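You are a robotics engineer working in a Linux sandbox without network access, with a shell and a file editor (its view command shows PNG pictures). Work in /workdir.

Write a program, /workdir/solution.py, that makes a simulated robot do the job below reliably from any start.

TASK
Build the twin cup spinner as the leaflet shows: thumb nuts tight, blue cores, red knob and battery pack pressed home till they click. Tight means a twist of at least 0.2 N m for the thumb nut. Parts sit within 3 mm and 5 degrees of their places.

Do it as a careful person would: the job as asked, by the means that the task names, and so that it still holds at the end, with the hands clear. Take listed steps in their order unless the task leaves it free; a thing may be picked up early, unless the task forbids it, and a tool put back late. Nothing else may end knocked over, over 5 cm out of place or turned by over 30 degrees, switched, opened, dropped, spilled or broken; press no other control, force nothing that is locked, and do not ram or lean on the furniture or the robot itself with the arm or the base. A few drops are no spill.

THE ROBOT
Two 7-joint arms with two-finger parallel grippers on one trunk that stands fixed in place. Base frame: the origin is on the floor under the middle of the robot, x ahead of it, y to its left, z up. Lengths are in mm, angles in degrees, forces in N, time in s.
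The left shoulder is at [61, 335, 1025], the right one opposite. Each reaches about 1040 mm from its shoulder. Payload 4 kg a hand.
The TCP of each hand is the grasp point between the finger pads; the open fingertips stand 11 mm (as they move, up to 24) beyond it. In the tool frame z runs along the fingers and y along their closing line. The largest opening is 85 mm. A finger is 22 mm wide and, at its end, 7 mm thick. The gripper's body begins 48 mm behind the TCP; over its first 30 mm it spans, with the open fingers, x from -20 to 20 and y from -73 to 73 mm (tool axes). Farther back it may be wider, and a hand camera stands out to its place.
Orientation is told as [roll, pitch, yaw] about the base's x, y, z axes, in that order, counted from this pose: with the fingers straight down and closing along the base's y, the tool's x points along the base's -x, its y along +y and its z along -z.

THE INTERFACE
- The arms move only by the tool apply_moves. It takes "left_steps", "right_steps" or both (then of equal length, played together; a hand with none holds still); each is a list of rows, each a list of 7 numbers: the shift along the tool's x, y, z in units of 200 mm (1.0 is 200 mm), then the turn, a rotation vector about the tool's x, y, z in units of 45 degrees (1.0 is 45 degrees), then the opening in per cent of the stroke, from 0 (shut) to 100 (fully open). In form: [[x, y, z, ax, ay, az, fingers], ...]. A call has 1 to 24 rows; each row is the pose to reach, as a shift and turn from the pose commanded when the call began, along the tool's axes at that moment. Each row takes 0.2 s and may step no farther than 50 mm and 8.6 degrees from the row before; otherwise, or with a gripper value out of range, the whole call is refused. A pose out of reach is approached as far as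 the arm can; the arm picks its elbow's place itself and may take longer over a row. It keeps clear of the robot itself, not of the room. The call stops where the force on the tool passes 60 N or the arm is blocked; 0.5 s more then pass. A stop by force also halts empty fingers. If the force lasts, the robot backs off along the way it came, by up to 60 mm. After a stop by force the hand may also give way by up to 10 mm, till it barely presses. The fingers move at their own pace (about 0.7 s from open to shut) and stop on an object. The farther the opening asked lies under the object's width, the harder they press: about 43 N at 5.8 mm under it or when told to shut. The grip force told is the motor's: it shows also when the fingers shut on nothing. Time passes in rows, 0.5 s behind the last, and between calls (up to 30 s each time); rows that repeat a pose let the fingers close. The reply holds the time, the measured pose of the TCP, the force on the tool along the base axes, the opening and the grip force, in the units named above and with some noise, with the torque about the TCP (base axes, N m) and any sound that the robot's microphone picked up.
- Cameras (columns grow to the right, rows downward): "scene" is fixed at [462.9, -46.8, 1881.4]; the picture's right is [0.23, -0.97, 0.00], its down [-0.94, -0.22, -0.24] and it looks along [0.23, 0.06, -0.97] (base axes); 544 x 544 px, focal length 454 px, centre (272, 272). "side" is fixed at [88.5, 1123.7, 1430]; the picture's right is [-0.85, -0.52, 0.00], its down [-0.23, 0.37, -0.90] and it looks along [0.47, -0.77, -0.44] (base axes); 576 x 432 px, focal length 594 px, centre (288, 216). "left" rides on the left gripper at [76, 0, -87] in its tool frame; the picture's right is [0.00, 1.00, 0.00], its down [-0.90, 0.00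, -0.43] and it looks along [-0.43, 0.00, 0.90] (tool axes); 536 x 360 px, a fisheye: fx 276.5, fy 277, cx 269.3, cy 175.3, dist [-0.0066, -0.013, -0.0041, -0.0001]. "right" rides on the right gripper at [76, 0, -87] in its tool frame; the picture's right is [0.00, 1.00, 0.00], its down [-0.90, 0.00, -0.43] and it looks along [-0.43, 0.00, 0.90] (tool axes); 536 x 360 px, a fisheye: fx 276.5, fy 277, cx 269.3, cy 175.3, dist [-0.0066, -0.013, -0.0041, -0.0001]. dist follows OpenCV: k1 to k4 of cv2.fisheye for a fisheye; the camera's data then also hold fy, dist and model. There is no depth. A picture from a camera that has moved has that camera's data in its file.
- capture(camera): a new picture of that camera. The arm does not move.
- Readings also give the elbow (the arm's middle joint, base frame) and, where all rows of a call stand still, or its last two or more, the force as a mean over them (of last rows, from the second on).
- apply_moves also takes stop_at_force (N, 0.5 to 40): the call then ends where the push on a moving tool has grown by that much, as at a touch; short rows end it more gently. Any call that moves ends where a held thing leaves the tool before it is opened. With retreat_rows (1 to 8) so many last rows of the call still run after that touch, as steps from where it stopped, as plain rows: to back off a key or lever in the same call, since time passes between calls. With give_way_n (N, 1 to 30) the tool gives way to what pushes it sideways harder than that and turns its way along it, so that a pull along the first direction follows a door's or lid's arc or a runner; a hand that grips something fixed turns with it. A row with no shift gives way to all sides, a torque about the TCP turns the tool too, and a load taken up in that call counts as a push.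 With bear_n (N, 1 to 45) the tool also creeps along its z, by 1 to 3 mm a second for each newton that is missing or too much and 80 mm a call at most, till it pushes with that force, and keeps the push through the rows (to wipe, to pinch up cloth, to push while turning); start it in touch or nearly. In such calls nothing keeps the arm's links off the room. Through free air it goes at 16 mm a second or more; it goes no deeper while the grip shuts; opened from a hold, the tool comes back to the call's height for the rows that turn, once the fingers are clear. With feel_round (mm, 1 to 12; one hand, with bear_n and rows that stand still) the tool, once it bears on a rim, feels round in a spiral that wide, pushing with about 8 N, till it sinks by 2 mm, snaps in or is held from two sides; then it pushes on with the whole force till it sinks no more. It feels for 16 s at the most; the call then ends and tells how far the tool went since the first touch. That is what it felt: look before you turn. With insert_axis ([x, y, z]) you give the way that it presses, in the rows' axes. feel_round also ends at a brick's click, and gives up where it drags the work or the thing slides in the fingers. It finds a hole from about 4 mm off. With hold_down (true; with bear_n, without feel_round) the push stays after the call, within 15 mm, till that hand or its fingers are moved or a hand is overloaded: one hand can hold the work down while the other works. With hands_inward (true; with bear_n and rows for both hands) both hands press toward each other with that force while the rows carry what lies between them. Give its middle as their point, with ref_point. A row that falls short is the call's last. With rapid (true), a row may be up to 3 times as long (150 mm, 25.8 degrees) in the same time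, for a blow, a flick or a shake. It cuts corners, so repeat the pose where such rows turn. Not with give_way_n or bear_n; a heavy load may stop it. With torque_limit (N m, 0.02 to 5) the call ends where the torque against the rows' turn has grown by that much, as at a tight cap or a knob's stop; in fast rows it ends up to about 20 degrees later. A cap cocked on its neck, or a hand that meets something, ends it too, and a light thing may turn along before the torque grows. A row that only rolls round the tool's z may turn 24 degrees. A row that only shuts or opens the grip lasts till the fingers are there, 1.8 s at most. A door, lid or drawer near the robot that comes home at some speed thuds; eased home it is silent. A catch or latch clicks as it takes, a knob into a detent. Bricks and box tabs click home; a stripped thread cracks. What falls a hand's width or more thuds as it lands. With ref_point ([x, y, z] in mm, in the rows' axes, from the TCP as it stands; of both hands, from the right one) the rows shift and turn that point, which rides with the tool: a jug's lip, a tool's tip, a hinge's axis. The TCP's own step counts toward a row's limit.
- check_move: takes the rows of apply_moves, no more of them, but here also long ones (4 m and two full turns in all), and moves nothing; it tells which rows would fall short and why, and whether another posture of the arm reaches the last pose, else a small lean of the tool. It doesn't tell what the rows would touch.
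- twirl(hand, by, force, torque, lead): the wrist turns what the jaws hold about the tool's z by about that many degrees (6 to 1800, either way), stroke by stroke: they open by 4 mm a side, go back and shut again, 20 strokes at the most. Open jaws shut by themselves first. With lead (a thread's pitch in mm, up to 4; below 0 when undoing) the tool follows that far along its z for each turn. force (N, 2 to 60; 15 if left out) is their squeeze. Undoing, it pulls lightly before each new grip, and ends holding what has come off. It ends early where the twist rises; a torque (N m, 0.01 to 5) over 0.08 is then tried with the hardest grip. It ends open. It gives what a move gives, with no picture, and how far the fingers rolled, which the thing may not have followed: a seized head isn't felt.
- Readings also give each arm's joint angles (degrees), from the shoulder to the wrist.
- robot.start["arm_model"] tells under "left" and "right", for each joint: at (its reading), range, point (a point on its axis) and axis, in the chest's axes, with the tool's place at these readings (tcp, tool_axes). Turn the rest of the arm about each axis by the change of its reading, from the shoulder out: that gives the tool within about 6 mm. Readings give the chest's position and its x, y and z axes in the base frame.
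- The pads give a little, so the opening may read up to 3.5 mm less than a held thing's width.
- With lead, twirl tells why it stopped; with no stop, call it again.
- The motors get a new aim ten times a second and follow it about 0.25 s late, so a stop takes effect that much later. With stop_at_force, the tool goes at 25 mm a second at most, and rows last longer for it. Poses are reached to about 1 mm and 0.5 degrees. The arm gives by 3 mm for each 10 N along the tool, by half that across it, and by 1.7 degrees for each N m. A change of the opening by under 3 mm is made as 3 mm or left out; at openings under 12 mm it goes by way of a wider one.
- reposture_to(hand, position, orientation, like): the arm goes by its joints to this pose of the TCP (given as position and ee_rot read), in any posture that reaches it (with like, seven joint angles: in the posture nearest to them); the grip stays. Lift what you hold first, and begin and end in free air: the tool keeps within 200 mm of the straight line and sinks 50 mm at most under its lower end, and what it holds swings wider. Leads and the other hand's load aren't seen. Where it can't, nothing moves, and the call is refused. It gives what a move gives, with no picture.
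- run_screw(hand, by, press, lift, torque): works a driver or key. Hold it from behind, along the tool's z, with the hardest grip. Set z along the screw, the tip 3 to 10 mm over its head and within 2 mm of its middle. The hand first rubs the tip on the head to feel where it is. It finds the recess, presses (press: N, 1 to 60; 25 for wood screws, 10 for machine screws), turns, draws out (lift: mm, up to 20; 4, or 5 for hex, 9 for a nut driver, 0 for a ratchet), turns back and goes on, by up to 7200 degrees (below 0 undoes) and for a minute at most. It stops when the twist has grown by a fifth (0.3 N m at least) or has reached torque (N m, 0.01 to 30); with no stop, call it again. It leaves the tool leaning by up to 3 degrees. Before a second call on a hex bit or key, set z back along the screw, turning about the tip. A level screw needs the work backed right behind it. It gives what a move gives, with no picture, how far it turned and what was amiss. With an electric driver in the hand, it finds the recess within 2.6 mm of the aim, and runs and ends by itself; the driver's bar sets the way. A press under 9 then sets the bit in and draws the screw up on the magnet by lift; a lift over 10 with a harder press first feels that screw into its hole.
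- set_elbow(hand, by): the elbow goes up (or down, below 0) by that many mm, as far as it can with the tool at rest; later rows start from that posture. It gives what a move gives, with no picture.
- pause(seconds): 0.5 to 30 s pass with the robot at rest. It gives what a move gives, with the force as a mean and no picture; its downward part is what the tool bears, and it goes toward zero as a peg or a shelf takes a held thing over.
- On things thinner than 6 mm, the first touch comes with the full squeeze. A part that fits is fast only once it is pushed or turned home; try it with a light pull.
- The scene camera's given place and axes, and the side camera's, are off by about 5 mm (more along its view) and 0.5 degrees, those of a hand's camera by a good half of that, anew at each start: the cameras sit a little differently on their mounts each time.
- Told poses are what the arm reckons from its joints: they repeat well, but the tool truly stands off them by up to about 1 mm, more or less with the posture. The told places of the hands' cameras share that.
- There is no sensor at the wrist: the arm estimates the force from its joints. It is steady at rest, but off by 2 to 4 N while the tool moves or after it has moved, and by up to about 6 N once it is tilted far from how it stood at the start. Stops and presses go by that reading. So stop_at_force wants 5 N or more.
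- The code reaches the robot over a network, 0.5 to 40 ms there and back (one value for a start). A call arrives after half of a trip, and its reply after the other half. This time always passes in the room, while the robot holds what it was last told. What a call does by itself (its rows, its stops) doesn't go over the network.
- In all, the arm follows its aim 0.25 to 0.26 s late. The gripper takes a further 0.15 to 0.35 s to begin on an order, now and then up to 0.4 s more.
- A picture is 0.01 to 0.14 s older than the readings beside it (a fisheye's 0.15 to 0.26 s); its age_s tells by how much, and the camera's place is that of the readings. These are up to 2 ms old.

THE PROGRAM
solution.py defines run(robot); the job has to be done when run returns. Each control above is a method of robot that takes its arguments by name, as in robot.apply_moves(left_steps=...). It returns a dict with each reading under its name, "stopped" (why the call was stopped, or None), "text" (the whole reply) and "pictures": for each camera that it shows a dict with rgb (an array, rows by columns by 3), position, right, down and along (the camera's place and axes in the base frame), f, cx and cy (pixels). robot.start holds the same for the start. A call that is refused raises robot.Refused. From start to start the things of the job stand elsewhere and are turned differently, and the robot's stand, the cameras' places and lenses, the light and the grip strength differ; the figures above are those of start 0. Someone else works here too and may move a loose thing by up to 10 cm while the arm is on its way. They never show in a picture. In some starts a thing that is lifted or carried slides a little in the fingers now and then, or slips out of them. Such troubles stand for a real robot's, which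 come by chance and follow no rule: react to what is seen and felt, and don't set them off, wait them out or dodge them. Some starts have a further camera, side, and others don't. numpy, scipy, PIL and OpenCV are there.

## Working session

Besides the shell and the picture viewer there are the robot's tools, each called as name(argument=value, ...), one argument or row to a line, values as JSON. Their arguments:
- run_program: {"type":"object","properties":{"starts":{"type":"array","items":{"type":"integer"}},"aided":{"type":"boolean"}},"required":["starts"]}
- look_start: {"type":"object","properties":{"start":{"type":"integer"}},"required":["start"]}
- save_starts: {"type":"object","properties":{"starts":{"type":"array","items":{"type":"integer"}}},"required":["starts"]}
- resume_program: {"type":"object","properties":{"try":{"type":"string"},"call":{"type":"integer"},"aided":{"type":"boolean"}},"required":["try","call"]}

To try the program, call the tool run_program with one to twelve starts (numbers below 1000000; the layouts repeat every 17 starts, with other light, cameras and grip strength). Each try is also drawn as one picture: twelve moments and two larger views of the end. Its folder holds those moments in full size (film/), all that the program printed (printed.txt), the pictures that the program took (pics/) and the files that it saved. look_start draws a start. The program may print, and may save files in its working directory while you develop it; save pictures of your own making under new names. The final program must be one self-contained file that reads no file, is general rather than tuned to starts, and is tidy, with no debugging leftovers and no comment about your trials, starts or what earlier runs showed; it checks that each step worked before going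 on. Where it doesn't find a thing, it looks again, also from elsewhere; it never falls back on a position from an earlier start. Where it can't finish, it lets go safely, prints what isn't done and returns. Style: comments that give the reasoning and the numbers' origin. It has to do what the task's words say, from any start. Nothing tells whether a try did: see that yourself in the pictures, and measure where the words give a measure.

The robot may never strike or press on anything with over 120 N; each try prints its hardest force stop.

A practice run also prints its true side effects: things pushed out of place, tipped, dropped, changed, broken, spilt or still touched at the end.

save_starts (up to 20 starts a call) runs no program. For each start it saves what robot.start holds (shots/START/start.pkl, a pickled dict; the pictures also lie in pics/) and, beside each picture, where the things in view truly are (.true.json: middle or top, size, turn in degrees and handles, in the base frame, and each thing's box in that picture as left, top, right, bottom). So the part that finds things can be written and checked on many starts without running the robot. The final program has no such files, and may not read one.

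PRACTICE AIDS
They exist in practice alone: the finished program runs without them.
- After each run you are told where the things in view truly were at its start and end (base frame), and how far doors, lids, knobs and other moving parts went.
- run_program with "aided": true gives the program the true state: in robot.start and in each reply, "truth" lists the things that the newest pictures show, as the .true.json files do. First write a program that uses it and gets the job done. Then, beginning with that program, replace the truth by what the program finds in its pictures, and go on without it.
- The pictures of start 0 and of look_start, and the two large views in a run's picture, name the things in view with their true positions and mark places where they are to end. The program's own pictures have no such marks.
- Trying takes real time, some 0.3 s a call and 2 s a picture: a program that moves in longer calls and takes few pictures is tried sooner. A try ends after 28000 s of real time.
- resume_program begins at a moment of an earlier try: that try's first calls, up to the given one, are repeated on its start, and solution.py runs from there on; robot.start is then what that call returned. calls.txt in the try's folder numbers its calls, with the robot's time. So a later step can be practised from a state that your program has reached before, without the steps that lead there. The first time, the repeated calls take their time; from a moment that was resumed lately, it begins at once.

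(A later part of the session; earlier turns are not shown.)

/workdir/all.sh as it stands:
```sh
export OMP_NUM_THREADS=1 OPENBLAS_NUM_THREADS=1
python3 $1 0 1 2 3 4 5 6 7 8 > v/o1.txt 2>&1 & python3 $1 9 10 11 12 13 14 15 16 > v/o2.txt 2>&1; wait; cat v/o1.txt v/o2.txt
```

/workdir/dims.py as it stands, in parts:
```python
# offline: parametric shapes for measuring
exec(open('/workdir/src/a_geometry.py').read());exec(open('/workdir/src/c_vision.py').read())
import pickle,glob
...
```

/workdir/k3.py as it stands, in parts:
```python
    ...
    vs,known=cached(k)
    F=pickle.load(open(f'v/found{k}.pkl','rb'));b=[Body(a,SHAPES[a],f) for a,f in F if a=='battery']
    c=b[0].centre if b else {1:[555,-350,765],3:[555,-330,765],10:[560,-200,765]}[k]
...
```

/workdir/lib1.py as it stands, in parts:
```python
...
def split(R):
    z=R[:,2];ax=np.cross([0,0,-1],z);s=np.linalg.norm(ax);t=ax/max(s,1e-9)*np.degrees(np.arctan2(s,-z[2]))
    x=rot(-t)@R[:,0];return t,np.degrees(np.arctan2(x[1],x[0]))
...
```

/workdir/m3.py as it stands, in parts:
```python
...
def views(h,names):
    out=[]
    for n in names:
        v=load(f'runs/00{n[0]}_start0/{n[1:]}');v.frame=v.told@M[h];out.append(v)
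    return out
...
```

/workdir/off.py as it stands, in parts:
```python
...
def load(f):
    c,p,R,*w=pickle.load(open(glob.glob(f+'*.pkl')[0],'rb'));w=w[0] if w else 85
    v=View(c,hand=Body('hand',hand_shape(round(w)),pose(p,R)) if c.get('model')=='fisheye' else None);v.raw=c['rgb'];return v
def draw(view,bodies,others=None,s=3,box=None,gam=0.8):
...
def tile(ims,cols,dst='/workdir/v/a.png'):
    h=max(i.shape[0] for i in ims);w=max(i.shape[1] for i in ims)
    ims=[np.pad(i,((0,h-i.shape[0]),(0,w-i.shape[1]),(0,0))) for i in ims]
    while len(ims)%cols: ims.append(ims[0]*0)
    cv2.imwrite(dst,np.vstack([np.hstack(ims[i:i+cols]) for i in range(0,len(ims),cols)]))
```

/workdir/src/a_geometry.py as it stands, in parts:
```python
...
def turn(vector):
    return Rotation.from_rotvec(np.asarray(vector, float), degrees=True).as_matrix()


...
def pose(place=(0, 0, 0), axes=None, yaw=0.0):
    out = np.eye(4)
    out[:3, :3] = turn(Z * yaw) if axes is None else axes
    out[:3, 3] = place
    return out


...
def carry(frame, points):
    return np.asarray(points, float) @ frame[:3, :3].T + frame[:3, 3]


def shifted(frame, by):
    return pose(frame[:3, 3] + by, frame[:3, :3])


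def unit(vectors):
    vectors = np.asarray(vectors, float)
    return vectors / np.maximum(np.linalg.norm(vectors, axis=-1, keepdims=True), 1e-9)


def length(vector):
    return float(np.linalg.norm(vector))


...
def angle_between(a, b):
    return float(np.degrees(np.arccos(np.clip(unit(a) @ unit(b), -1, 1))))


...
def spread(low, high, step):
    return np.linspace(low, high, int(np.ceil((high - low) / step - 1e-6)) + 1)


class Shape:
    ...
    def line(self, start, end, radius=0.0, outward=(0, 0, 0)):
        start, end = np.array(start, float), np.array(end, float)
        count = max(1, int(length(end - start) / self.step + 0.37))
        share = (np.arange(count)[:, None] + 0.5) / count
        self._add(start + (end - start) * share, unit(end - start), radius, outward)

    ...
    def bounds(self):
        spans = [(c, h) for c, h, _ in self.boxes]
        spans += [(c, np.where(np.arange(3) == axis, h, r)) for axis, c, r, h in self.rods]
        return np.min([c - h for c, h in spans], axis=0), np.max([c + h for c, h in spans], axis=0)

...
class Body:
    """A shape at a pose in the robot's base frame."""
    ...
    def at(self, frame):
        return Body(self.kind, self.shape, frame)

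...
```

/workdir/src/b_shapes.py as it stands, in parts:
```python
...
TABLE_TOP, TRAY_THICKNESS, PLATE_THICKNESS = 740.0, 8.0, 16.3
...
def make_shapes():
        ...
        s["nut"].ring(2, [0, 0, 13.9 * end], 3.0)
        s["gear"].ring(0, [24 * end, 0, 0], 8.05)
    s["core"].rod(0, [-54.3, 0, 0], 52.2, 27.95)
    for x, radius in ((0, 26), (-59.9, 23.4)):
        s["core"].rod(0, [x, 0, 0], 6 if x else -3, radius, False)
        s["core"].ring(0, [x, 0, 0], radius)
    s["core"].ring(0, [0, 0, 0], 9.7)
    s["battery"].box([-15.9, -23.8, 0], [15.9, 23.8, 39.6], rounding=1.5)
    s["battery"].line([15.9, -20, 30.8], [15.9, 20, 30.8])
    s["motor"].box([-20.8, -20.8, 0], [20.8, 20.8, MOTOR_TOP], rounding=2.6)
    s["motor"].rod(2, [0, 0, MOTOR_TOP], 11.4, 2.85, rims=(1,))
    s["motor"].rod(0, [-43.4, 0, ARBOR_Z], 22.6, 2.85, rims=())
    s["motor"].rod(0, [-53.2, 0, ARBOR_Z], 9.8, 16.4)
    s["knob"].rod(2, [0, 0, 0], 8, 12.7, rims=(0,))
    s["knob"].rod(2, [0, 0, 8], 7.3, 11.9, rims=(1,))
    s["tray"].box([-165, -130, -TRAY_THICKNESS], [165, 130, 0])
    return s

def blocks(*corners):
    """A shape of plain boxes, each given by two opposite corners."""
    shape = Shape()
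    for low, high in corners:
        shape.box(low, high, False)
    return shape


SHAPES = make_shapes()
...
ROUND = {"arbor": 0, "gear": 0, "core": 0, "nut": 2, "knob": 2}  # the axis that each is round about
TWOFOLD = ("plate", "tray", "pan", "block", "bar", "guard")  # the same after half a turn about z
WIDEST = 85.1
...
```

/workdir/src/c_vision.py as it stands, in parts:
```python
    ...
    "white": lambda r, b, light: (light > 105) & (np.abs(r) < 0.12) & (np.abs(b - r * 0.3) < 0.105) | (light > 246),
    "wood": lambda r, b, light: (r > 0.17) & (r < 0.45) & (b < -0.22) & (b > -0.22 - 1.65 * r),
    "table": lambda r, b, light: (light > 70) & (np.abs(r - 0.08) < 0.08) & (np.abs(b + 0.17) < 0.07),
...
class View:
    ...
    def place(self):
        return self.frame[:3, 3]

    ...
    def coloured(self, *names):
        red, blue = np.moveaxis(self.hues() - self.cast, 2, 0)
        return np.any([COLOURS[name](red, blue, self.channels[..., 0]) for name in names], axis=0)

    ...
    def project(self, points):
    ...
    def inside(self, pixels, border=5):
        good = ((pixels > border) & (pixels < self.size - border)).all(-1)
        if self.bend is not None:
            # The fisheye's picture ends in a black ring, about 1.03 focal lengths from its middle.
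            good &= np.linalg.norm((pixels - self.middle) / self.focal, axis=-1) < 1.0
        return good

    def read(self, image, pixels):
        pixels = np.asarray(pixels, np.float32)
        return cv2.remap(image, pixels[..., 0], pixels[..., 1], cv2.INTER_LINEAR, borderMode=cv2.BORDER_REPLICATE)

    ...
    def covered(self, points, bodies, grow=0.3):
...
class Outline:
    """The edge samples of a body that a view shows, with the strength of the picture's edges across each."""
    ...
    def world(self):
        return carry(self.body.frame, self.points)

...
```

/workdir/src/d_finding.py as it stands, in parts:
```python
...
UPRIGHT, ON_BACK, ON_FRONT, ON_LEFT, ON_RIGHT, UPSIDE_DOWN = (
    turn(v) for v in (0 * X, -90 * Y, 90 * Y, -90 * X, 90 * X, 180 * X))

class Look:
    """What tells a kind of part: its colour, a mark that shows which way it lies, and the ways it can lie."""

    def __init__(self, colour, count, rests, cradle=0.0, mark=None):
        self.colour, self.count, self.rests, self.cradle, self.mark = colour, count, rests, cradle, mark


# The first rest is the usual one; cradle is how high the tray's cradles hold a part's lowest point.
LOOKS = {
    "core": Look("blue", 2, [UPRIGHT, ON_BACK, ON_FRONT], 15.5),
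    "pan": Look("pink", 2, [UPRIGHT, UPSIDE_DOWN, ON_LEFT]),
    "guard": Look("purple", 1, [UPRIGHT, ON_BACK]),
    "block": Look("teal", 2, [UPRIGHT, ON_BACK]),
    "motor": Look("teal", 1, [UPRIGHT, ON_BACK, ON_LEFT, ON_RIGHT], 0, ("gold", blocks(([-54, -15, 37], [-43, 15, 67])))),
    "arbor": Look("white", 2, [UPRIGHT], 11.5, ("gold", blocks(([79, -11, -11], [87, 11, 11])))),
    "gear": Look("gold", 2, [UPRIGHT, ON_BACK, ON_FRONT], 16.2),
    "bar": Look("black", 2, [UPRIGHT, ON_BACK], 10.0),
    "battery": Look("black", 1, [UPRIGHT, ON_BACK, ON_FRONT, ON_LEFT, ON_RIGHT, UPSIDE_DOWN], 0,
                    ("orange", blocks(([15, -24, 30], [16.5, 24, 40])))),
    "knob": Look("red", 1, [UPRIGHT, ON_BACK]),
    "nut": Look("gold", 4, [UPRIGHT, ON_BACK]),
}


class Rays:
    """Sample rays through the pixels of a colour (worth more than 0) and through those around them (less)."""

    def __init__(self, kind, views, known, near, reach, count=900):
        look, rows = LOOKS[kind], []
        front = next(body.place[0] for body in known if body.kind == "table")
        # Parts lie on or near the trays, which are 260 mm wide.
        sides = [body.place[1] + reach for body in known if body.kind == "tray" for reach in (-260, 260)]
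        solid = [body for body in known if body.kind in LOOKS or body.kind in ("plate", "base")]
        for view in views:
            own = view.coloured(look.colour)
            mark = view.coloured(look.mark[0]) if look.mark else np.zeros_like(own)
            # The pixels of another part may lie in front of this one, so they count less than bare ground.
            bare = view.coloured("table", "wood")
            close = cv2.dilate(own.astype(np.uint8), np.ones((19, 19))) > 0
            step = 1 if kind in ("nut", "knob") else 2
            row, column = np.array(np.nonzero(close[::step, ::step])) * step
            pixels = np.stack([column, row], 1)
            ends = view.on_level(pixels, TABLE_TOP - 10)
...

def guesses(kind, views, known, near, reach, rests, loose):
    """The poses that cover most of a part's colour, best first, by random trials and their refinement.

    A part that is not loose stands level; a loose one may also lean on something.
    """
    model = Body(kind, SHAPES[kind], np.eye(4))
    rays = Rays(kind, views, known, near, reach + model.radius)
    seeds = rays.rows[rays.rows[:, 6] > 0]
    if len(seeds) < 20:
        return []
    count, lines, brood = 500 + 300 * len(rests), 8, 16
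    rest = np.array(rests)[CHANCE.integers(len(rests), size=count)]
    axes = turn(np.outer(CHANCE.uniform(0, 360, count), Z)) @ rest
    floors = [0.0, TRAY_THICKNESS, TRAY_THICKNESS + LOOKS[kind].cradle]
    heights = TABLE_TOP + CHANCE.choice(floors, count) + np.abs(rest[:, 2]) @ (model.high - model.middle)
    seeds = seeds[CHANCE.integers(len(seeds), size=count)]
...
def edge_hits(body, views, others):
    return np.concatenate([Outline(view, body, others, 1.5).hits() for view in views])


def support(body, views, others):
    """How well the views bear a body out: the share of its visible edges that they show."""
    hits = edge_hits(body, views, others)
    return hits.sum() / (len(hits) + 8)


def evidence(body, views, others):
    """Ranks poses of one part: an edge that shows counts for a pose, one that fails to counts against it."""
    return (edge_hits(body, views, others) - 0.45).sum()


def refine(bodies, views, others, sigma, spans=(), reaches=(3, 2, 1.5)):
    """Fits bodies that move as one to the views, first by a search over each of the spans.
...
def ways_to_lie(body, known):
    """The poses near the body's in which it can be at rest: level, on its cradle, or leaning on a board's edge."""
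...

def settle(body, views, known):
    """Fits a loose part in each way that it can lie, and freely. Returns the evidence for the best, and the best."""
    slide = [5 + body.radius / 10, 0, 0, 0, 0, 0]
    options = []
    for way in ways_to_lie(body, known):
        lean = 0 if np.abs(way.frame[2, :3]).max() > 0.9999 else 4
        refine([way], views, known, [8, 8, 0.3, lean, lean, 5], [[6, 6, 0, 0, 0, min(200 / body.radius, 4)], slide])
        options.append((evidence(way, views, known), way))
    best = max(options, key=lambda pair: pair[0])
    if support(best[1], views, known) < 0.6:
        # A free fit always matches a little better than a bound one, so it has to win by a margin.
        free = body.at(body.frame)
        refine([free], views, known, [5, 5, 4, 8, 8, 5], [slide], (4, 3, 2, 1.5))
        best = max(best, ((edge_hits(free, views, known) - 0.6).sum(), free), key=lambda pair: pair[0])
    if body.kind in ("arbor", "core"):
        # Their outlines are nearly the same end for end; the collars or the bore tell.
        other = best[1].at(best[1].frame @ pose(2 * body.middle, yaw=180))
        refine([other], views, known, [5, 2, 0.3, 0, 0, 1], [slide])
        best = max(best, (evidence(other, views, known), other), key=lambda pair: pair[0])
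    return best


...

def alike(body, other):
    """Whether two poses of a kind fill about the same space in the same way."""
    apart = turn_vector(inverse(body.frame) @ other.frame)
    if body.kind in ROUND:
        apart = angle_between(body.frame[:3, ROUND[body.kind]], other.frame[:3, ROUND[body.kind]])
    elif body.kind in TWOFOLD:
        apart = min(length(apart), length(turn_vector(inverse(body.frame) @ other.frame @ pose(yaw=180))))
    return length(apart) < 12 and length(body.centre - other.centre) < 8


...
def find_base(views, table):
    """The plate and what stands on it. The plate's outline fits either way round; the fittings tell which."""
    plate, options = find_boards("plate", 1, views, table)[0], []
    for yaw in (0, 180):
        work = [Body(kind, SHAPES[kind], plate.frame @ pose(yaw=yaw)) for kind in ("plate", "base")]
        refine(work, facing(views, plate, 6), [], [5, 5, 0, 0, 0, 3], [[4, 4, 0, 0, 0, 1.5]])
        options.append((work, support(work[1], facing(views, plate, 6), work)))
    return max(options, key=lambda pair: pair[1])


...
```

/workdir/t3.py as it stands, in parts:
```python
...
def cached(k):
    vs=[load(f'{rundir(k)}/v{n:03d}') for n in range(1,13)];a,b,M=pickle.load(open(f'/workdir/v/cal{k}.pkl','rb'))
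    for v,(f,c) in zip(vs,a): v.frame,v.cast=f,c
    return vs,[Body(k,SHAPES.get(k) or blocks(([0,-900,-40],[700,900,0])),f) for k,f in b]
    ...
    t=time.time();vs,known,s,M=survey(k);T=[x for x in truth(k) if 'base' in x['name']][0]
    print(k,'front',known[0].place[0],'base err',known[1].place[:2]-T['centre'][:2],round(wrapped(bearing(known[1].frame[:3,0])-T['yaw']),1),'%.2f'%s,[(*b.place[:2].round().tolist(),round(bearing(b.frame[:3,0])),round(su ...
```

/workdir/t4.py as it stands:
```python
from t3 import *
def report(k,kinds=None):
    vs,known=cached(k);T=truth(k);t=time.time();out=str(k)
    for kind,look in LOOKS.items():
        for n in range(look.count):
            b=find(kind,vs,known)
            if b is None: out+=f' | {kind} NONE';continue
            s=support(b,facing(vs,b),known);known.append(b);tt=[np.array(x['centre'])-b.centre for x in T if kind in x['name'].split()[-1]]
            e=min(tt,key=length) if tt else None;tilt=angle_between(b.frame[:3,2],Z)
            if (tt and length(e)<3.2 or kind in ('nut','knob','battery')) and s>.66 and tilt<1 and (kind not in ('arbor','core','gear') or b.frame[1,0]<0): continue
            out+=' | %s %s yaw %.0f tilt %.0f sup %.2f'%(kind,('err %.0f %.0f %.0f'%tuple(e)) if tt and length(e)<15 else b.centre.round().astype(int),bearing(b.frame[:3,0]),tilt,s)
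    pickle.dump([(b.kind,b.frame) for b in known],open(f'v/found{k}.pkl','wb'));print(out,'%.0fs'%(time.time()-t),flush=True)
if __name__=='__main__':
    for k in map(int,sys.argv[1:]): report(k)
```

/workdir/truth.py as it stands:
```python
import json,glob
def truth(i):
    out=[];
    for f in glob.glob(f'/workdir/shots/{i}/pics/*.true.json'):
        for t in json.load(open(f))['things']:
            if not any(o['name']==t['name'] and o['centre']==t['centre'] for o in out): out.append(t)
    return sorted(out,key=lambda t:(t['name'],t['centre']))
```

View /workdir/v/a.png

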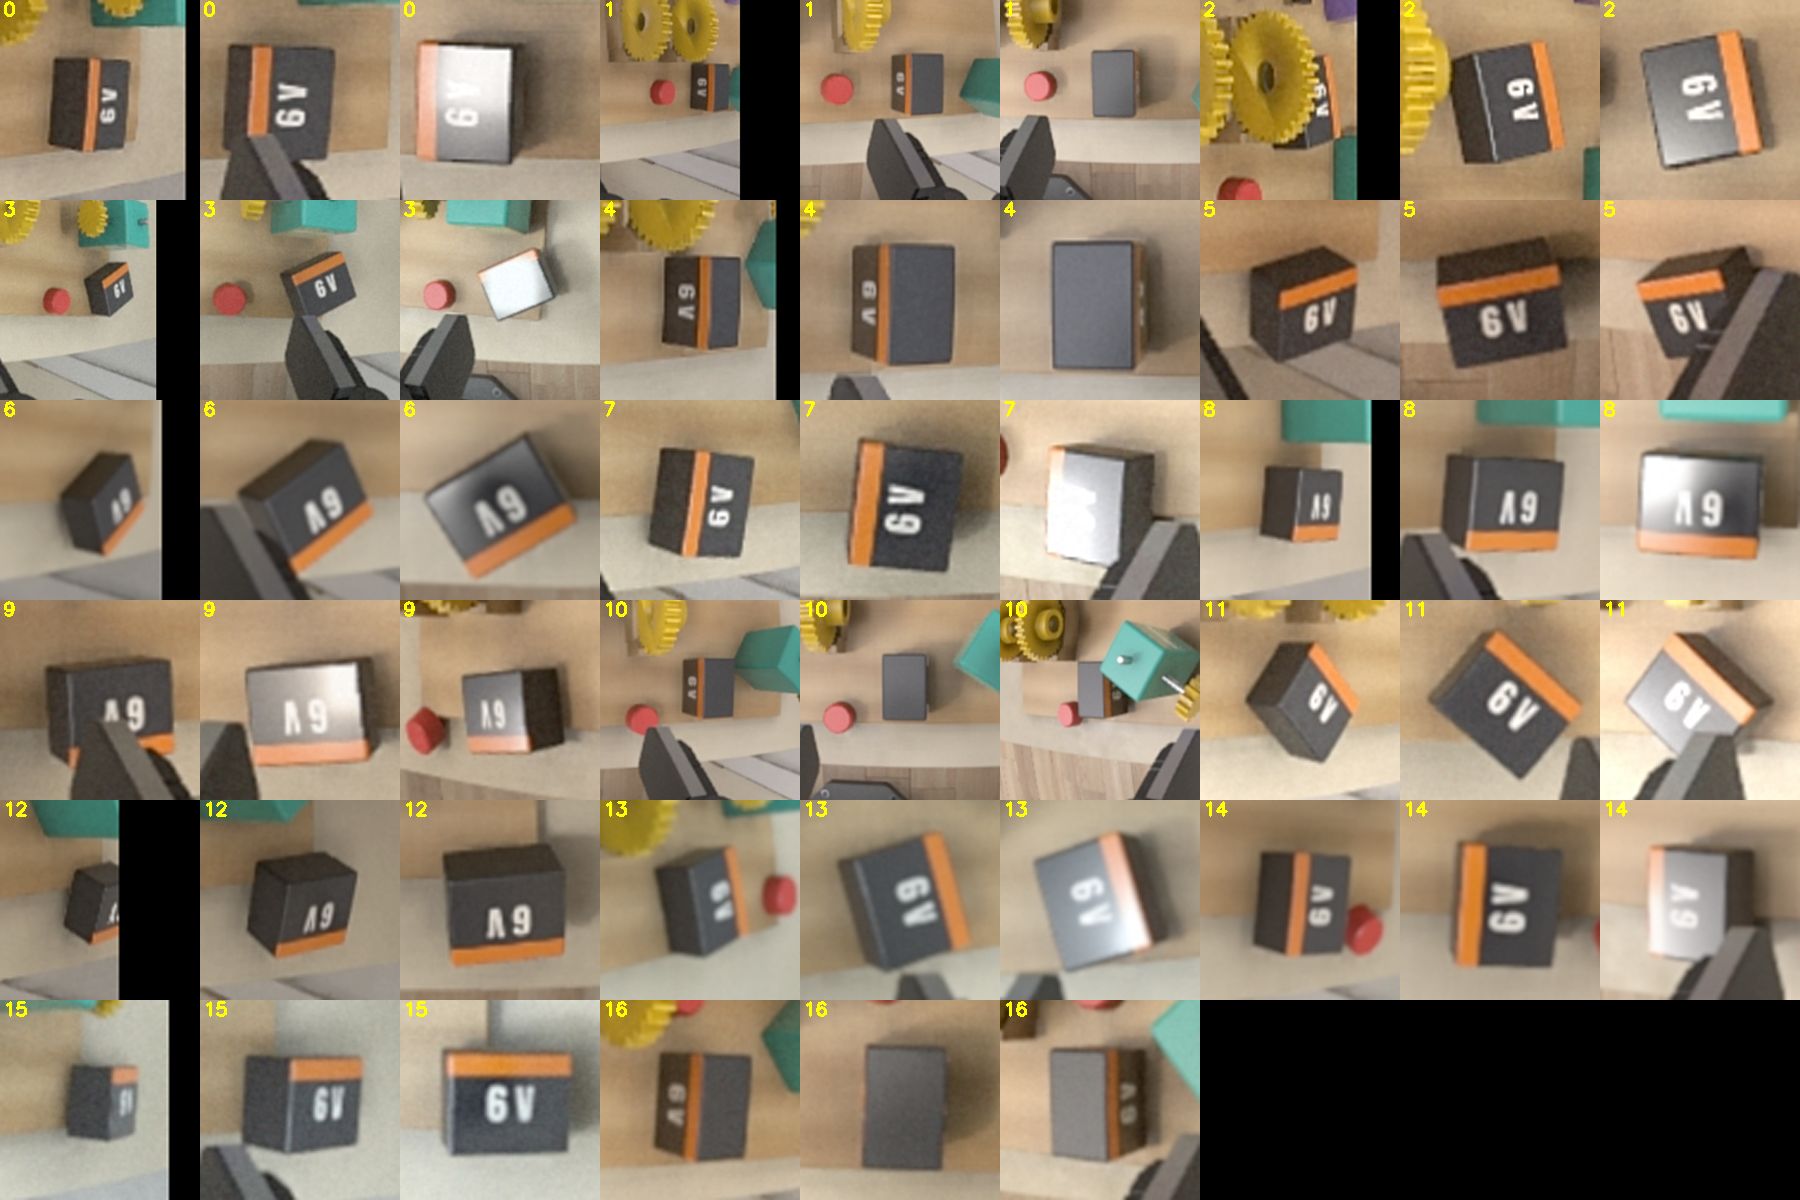

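```bash
cd /workdir; python3 - <<'E'
p='/workdir/src/c_vision.py';s=open(p).read()
s=s.replace('''    "wood": lambda''','''    "grey": lambda r, b, light: (np.abs(r) < 0.12) & (np.abs(b - r * 0.3) < 0.105),
    "wood": lambda''')
open(p,'w').write(s)
p='/workdir/src/b_shapes.py';s=open(p).read()
s=s.replace('''    s["battery"].line([15.9, -20, 30.8], [15.9, 20, 30.8])
''','''    for x in (-15.9, 15.9):
        s["battery"].line([x, -20, 30.8], [x, 20, 30.8])
''')
s=s.replace('TWOFOLD = ("plate", "tray", "pan", "block", "bar", "guard")','TWOFOLD = ("pan", "block", "bar", "battery", "guard")')
open(p,'w').write(s)
p='/workdir/src/d_finding.py';s=open(p).read()
i=s.index('class Look:');j=s.index('class Rays:')
s=s[:i]+'''class Look:
    """What tells a kind of part: its colours, the ways it can lie (the usual one first), how high the tray's
    cradles hold it, a mark that shows which way round it is, and the turns that leave its outline much the same."""

    def __init__(self, colours, count, rests, cradle=0.0, mark=None, flips=()):
        self.colours, self.count, self.rests, self.cradle, self.mark = colours.split(), count, rests, cradle, mark
        self.flips = [pose(pivot, turn(vector)) @ pose(np.negative(pivot)) for pivot, vector in flips]


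# Large parts of clear colour come first: once found, they explain pixels that could pass for the others.
LOOKS = {
    "core": Look("blue", 2, [UPRIGHT, ON_BACK, ON_FRONT], 15.5, flips=[((-30, 0, 0), 180 * Z)]),
    "pan": Look("pink", 2, [UPRIGHT, UPSIDE_DOWN, ON_LEFT]),
    "guard": Look("purple", 1, [UPRIGHT, ON_BACK]),
    "block": Look("teal", 2, [UPRIGHT, ON_BACK]),
    "motor": Look("teal", 1, [UPRIGHT, ON_FRONT, ON_LEFT, ON_RIGHT], 0, ("gold", blocks(([-54, -15, 37], [-43, 15, 67]))),
                  [((0, 0, 0), angle * Z) for angle in (90, 180, 270)]),
    "arbor": Look("white", 2, [UPRIGHT], 11.5, ("gold", blocks(([79, -11, -11], [87, 11, 11]))), [((0, 0, 0), 180 * Z)]),
    "gear": Look("gold", 2, [UPRIGHT, ON_BACK, ON_FRONT], 16.2, flips=[((5, 0, 0), 180 * Z)]),
    "bar": Look("black", 2, [UPRIGHT, ON_BACK], 10.0),
    "battery": Look("black grey orange", 1, [UPRIGHT, ON_BACK, ON_LEFT, UPSIDE_DOWN], 0,
                    ("orange", blocks(([15, -24, 30], [16.5, 24, 40]), ([-16.5, -24, 30], [-15, 24, 40]))),
                    [((0, 0, 19.8), 180 * X)]),
    "knob": Look("red", 1, [UPRIGHT, ON_BACK]),
    "nut": Look("gold", 4, [UPRIGHT, ON_BACK]),
}


'''+s[j:]
s=s.replace('view.coloured(look.colour)','view.coloured(*look.colours)')
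s=s.replace('''def guesses(kind, views, known, near, reach, rests, loose):''','''def guesses(rays, near, reach, rests, loose):''')
s=s.replace('''    model = Body(kind, SHAPES[kind], np.eye(4))
    rays = Rays(kind, views, known, near, reach + model.radius)
''','''    kind = rays.kind
    model = Body(kind, SHAPES[kind], np.eye(4))
''')
i=s.index('def settle(');j=s.index('def alike(')
s=s[:i]+'''def slid(body, views, known):
    """A long part moved along itself to where most of its cross edges show; its long edges fit anywhere."""
    axis, shifts = body.frame[:3, (body.high - body.low).argmax()], spread(-70, 70, 0.7)
    score = np.zeros(len(shifts))
    for view in views:
        outline = Outline(view, body, known, 1)
        if len(outline.points):
            slope = view.slope(outline.world(), outline.normals)
            cross = np.abs(unit(slope) @ axis) > 0.4
            pixels = view.project(outline.world()[cross, None] + shifts[:, None] * axis)
            step = 0.7 * outline.normals[cross, None]
            if cross.any():
                one, other = view.read(view.channels, pixels + step), view.read(view.channels, pixels - step)
                change = np.linalg.norm(one - other, axis=2) / (25 + (one + other)[..., 0] / 2)
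                score += (change / (change + 0.15) * view.inside(pixels)).sum(0)
    return body.at(shifted(body.frame, axis * shifts[score.argmax()]))


def settle(body, views, known):
    """A loose part fitted in the best of the ways that it can lie, or freely if none of them will do."""
    slide = [5 + body.radius / 10, 0, 0, 0, 0, 0]
    options = []
    for way in ways_to_lie(body, known):
        lean = 0 if np.abs(way.frame[2, :3]).max() > 0.9999 else 4
        refine([way], views, known, [8, 8, 0.3, lean, lean, 5], [[6, 6, 0, 0, 0, min(200 / body.radius, 4)], slide])
        if body.kind in ("arbor", "bar"):
            way = slid(way, views, known)
            refine([way], views, known, [2, 2, 0.3, lean, lean, 1])
        # A fit with more freedom always matches a little better, so it has to win by a margin.
        options.append((evidence(way, views, known, 0.48 if lean else 0.45), way))
    best = max(options, key=lambda pair: pair[0])
    if support(best[1], views, known) < 0.6:
        free = body.at(body.frame)
        refine([free], views, known, [5, 5, 4, 8, 8, 5], [slide], (4, 3, 2, 1.5))
        best = max(best, (evidence(free, views, known, 0.6), free), key=lambda pair: pair[0])
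    return best[1]


def find(kind, views, known, near=(700, 0, TABLE_TOP), reach=700, anyhow=False):
    """The likeliest part of a kind that the known bodies don't account for; None if the views show none."""
    look, near = LOOKS[kind], np.array(near, float)
    rests = look.rests if anyhow or kind == "battery" else [UPRIGHT]
    loose = anyhow or kind in ("nut", "knob", "battery", "motor", "pan")
    decoys = []
    for _ in range(3):
        rays = Rays(kind, views, known + decoys, near, reach + length(np.subtract(*SHAPES[kind].bounds())) / 2)
        options, found, tried = guesses(rays, near, reach, rests, loose), [], []
        for score, guess in options:
            if len(tried) < 3 and score > 0.4 * options[0][0] and not any(alike(guess, other) for other in tried):
                best_views = facing(views, guess, known)
                body = settle(guess, best_views, known)
                tried += [guess]
                if not any(alike(body, other) for _, other in found):
                    for way in [body] + [settle(body.at(body.frame @ flip), best_views, known) for flip in look.flips]:
                        # True parts show over 0.6 of their edges, and mere patches of their colour under 0.45.
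                        if support(way, best_views, known) > 0.5:
                            colour = max(rays.score(way.frame[None, :3, :3], way.place[None])[0], 0)
                            found.append((evidence(way, best_views, known) * colour, way))
        if found or not tried:
            return max(found, key=lambda pair: pair[0])[1] if found else None
        decoys += tried
    return None


def facing(views, body, others=(), most=3):
    """The few views that show a body best: near, not at the picture's rim, and not hidden."""
    skin = body.shape.skin()
    points = carry(body.frame, skin[::len(skin) // 30 + 1])
    solid = [other for other in others if other is not body and other.kind in LOOKS]

    def worth(view):
        toward = body.centre - view.place
        seen = view.inside(view.project(points))
        seen[seen] = ~view.covered(points[seen], solid + [view.hand])
        return seen.mean() / length(toward) * np.clip(unit(toward) @ view.frame[:3, 2] - 0.4, 0.0, 0.5)

    worths = np.array([worth(view) for view in views])
    return [views[n] for n in np.argsort(-worths)[:most] if worths[n] >= 0.3 * worths.max()]


'''+s[j:]
s=s.replace('''def evidence(body, views, others):''','''def evidence(body, views, others, par=0.45):''').replace("(edge_hits(body, views, others) - 0.45).sum()","(edge_hits(body, views, others) - par).sum()")
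s=s.replace("facing(views, plate, 6)","facing(views, plate, most=6)")
open(p,'w').write(s)
E
sed -i 's/facing(vs,b)/facing(vs,b,known)/' t4.py; sed -i 's/facing(vs,b,6)/facing(vs,b,most=6)/' t3.py; sh all.sh t4.py
```

```text
0 | battery [ 556 -341  764] yaw -40 tilt 90 sup 0.89 16s
1 | battery [ 571 -365  764] yaw 115 tilt 90 sup 0.60 | nut [532 349 749] yaw 45 tilt 12 sup 0.70 17s
2 | arbor err -2 0 5 yaw -91 tilt 4 sup 0.79 | battery [ 613 -376  764] yaw -157 tilt 90 sup 0.86 | nut err -2 -0 -1 yaw 83 tilt 42 sup 0.66 | nut NONE 17s
3 | core err -0 -0 1 yaw -82 tilt 0 sup 0.59 | core err -1 -0 1 yaw -81 tilt 0 sup 0.61 | battery [ 568 -346  764] yaw -77 tilt 90 sup 0.85 | nut [534 448 751] yaw 108 tilt 13 sup 0.66 18s
4 | nut err -0 -0 -1 yaw 44 tilt 43 sup 0.74 18s
5 | battery [ 523 -250  761] yaw 176 tilt 77 sup 0.89 24s
6 | motor err 1 -1 0 yaw -92 tilt 0 sup 0.66 | gear err -0 1 0 yaw -92 tilt 0 sup 0.62 | battery [ 541 -380  764] yaw 141 tilt 90 sup 0.81 | knob [ 541 -216  754] yaw -39 tilt 39 sup 0.79 | nut [539 180 754] yaw 3 tilt 43 sup 0.71 18s
7 | guard NONE | battery [ 546 -253  764] yaw -58 tilt 90 sup 0.85 18s
8 | battery [ 553 -369  764] yaw -175 tilt 90 sup 0.90 | nut err -1 -1 -3 yaw 9 tilt 30 sup 0.72 17s
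9 | battery [ 549 -157  764] yaw 168 tilt 90 sup 0.90 | knob [529 -61 752] yaw -135 tilt 24 sup 0.89 | nut [550 382 754] yaw 114 tilt 44 sup 0.60 | nut err -0 -0 -2 yaw -6 tilt 40 sup 0.77 18s
10 | bar err -1 -0 1 yaw -90 tilt 0 sup 0.66 | nut [562 350 752] yaw -165 tilt 13 sup 0.64 17s
11 | battery [ 557 -289  764] yaw -4 tilt 90 sup 0.90 16s
12 | battery [ 543 -441  763] yaw -179 tilt 108 sup 0.92 | knob [ 533 -262  752] yaw -45 tilt 21 sup 0.89 16s
13 | battery [ 574 -319  764] yaw 76 tilt 90 sup 0.84 16s
14 | guard err 0 -2 -0 yaw -92 tilt 0 sup 0.62 | battery [ 551 -269  764] yaw -102 tilt 90 sup 0.84 | knob [ 532 -326  753] yaw -1 tilt 26 sup 0.79 17s
15 | battery [ 553 -372  762] yaw -85 tilt 92 sup 0.78 | nut err -1 -2 -2 yaw -34 tilt 9 sup 0.68 18s
16 | nut err -0 -0 -3 yaw 107 tilt 44 sup 0.62 24s
```

```bash
cd /workdir; cat > k4.py <<'E'
from t3 import *
ims=[]
for k in (1,2,3,4,6,8,9,10,15,16):
    vs,known=cached(k)
    B=[Body(a,SHAPES[a],f) for a,f in pickle.load(open(f'v/found{k}.pkl','rb')) if a in SHAPES]
    for b in B:
      if b.kind=='nut' and b.frame[2,2]<.999:
        for v in (facing(vs,b,B)*3)[:3]:
            x,y=v.project(b.centre).astype(int);r=24
            im=draw(v,[b],B,4,(x-r,y-r,x+r,y+r));cv2.putText(im,'%d t%.0f'%(k,angle_between(b.frame[:3,2],Z)),(3,15),0,.6,(255,0,0),2);ims.append(im)
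tile(ims,9)
for k in (1,2,3,4,6,8,9,10,15,16): print(k,[(t['centre'],t['tilt']) for t in truth(k) if 'nut' in t['name']])
E
python3 k4.py
```

```text
1 [([583.0, 246.0, 755.0], 0)]
2 [([530.0, 425.0, 751.0], 42)]
3 [([730.0, 460.0, 755.0], 0)]
4 [([546.0, 269.0, 751.0], 44)]
6 [([733.0, 426.0, 755.0], 0)]
8 [([560.0, 216.0, 749.0], 16)]
9 [([561.0, 594.0, 751.0], 41)]
10 [([544.0, 594.0, 747.0], 0)]
15 [([709.0, 542.0, 749.0], 16)]
16 [([537.0, 530.0, 751.0], 43)]
```

View /workdir/v/a.png

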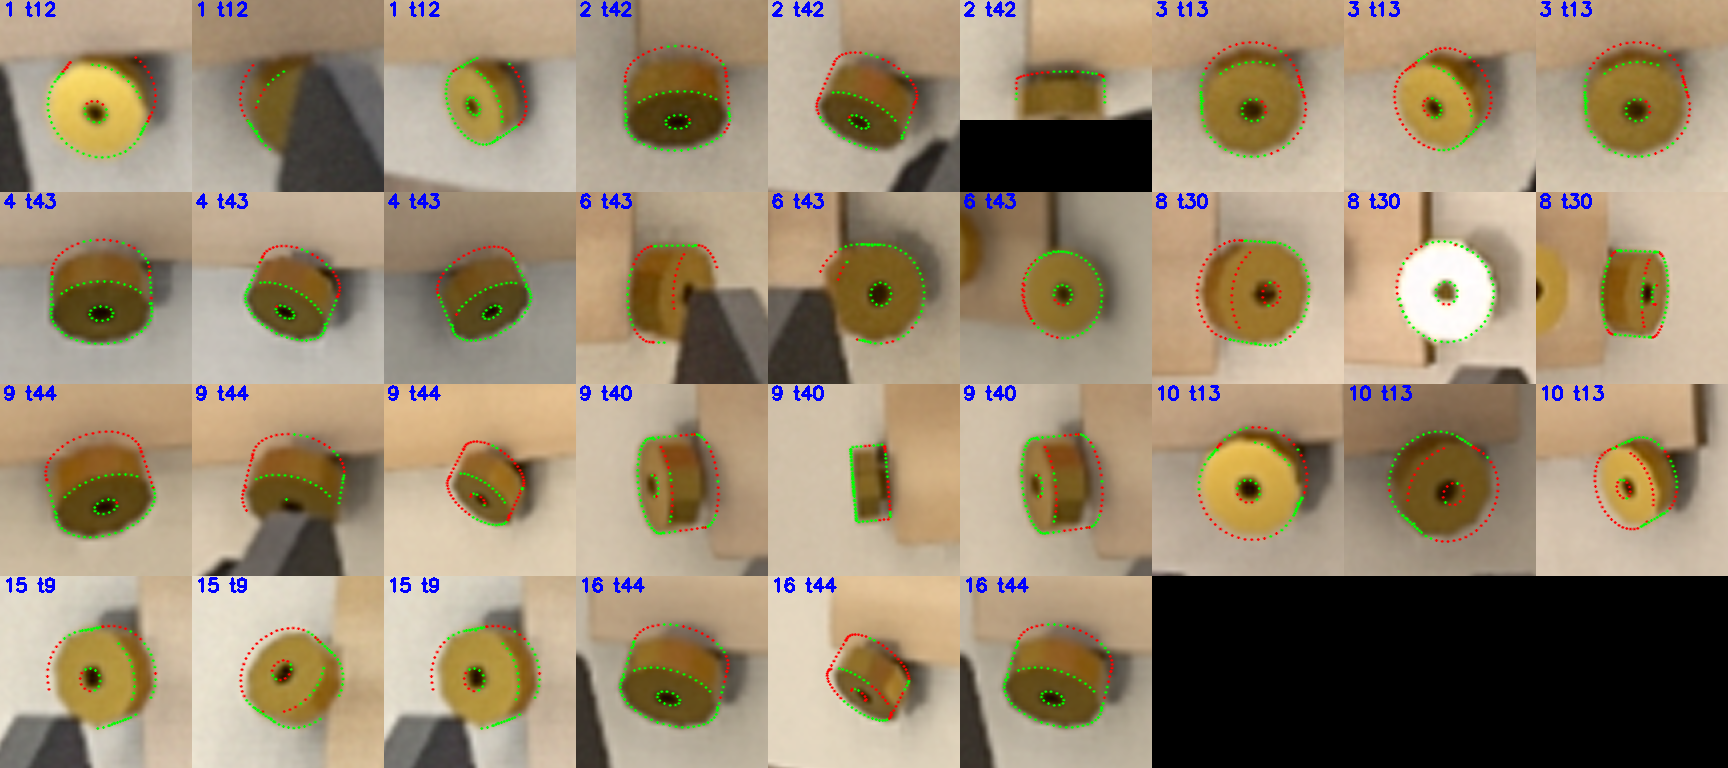

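```bash
cd /workdir; cat > k5.py <<'E'
from t3 import *
ims=[]
def cr(v,c,r):
    x,y=v.project(np.array(c,float)).astype(int)
    im=np.pad(v.raw[:,:,::-1],((199,199),(199,199),(0,0)))[y+199-r:y+199+r,x+199-r:x+199+r]
    return cv2.resize((255*(im/255.)**.6).astype(np.uint8),(380,380),interpolation=cv2.INTER_CUBIC)
for f in ('runs/005_start0/24','runs/005_start0/25','runs/006_start0/39'):
    v=load(f)
    for c in ([581,412,755],[581,471,755]): ims.append(cr(v,c,45))
for k,c,n in ((9,[561,594,751],4),(9,[561,594,751],5),(8,[560,216,749],3),(8,[560,216,749],5),(2,[530,425,751],5),(16,[537,530,751],4),(15,[709,542,749],0),(15,[709,542,749],1),(10,[544,594,747],5)):
    ims.append(cr(cached(k)[0][n],c,22))
tile(ims,5)
E
python3 k5.py
```

```text
(no output)
```

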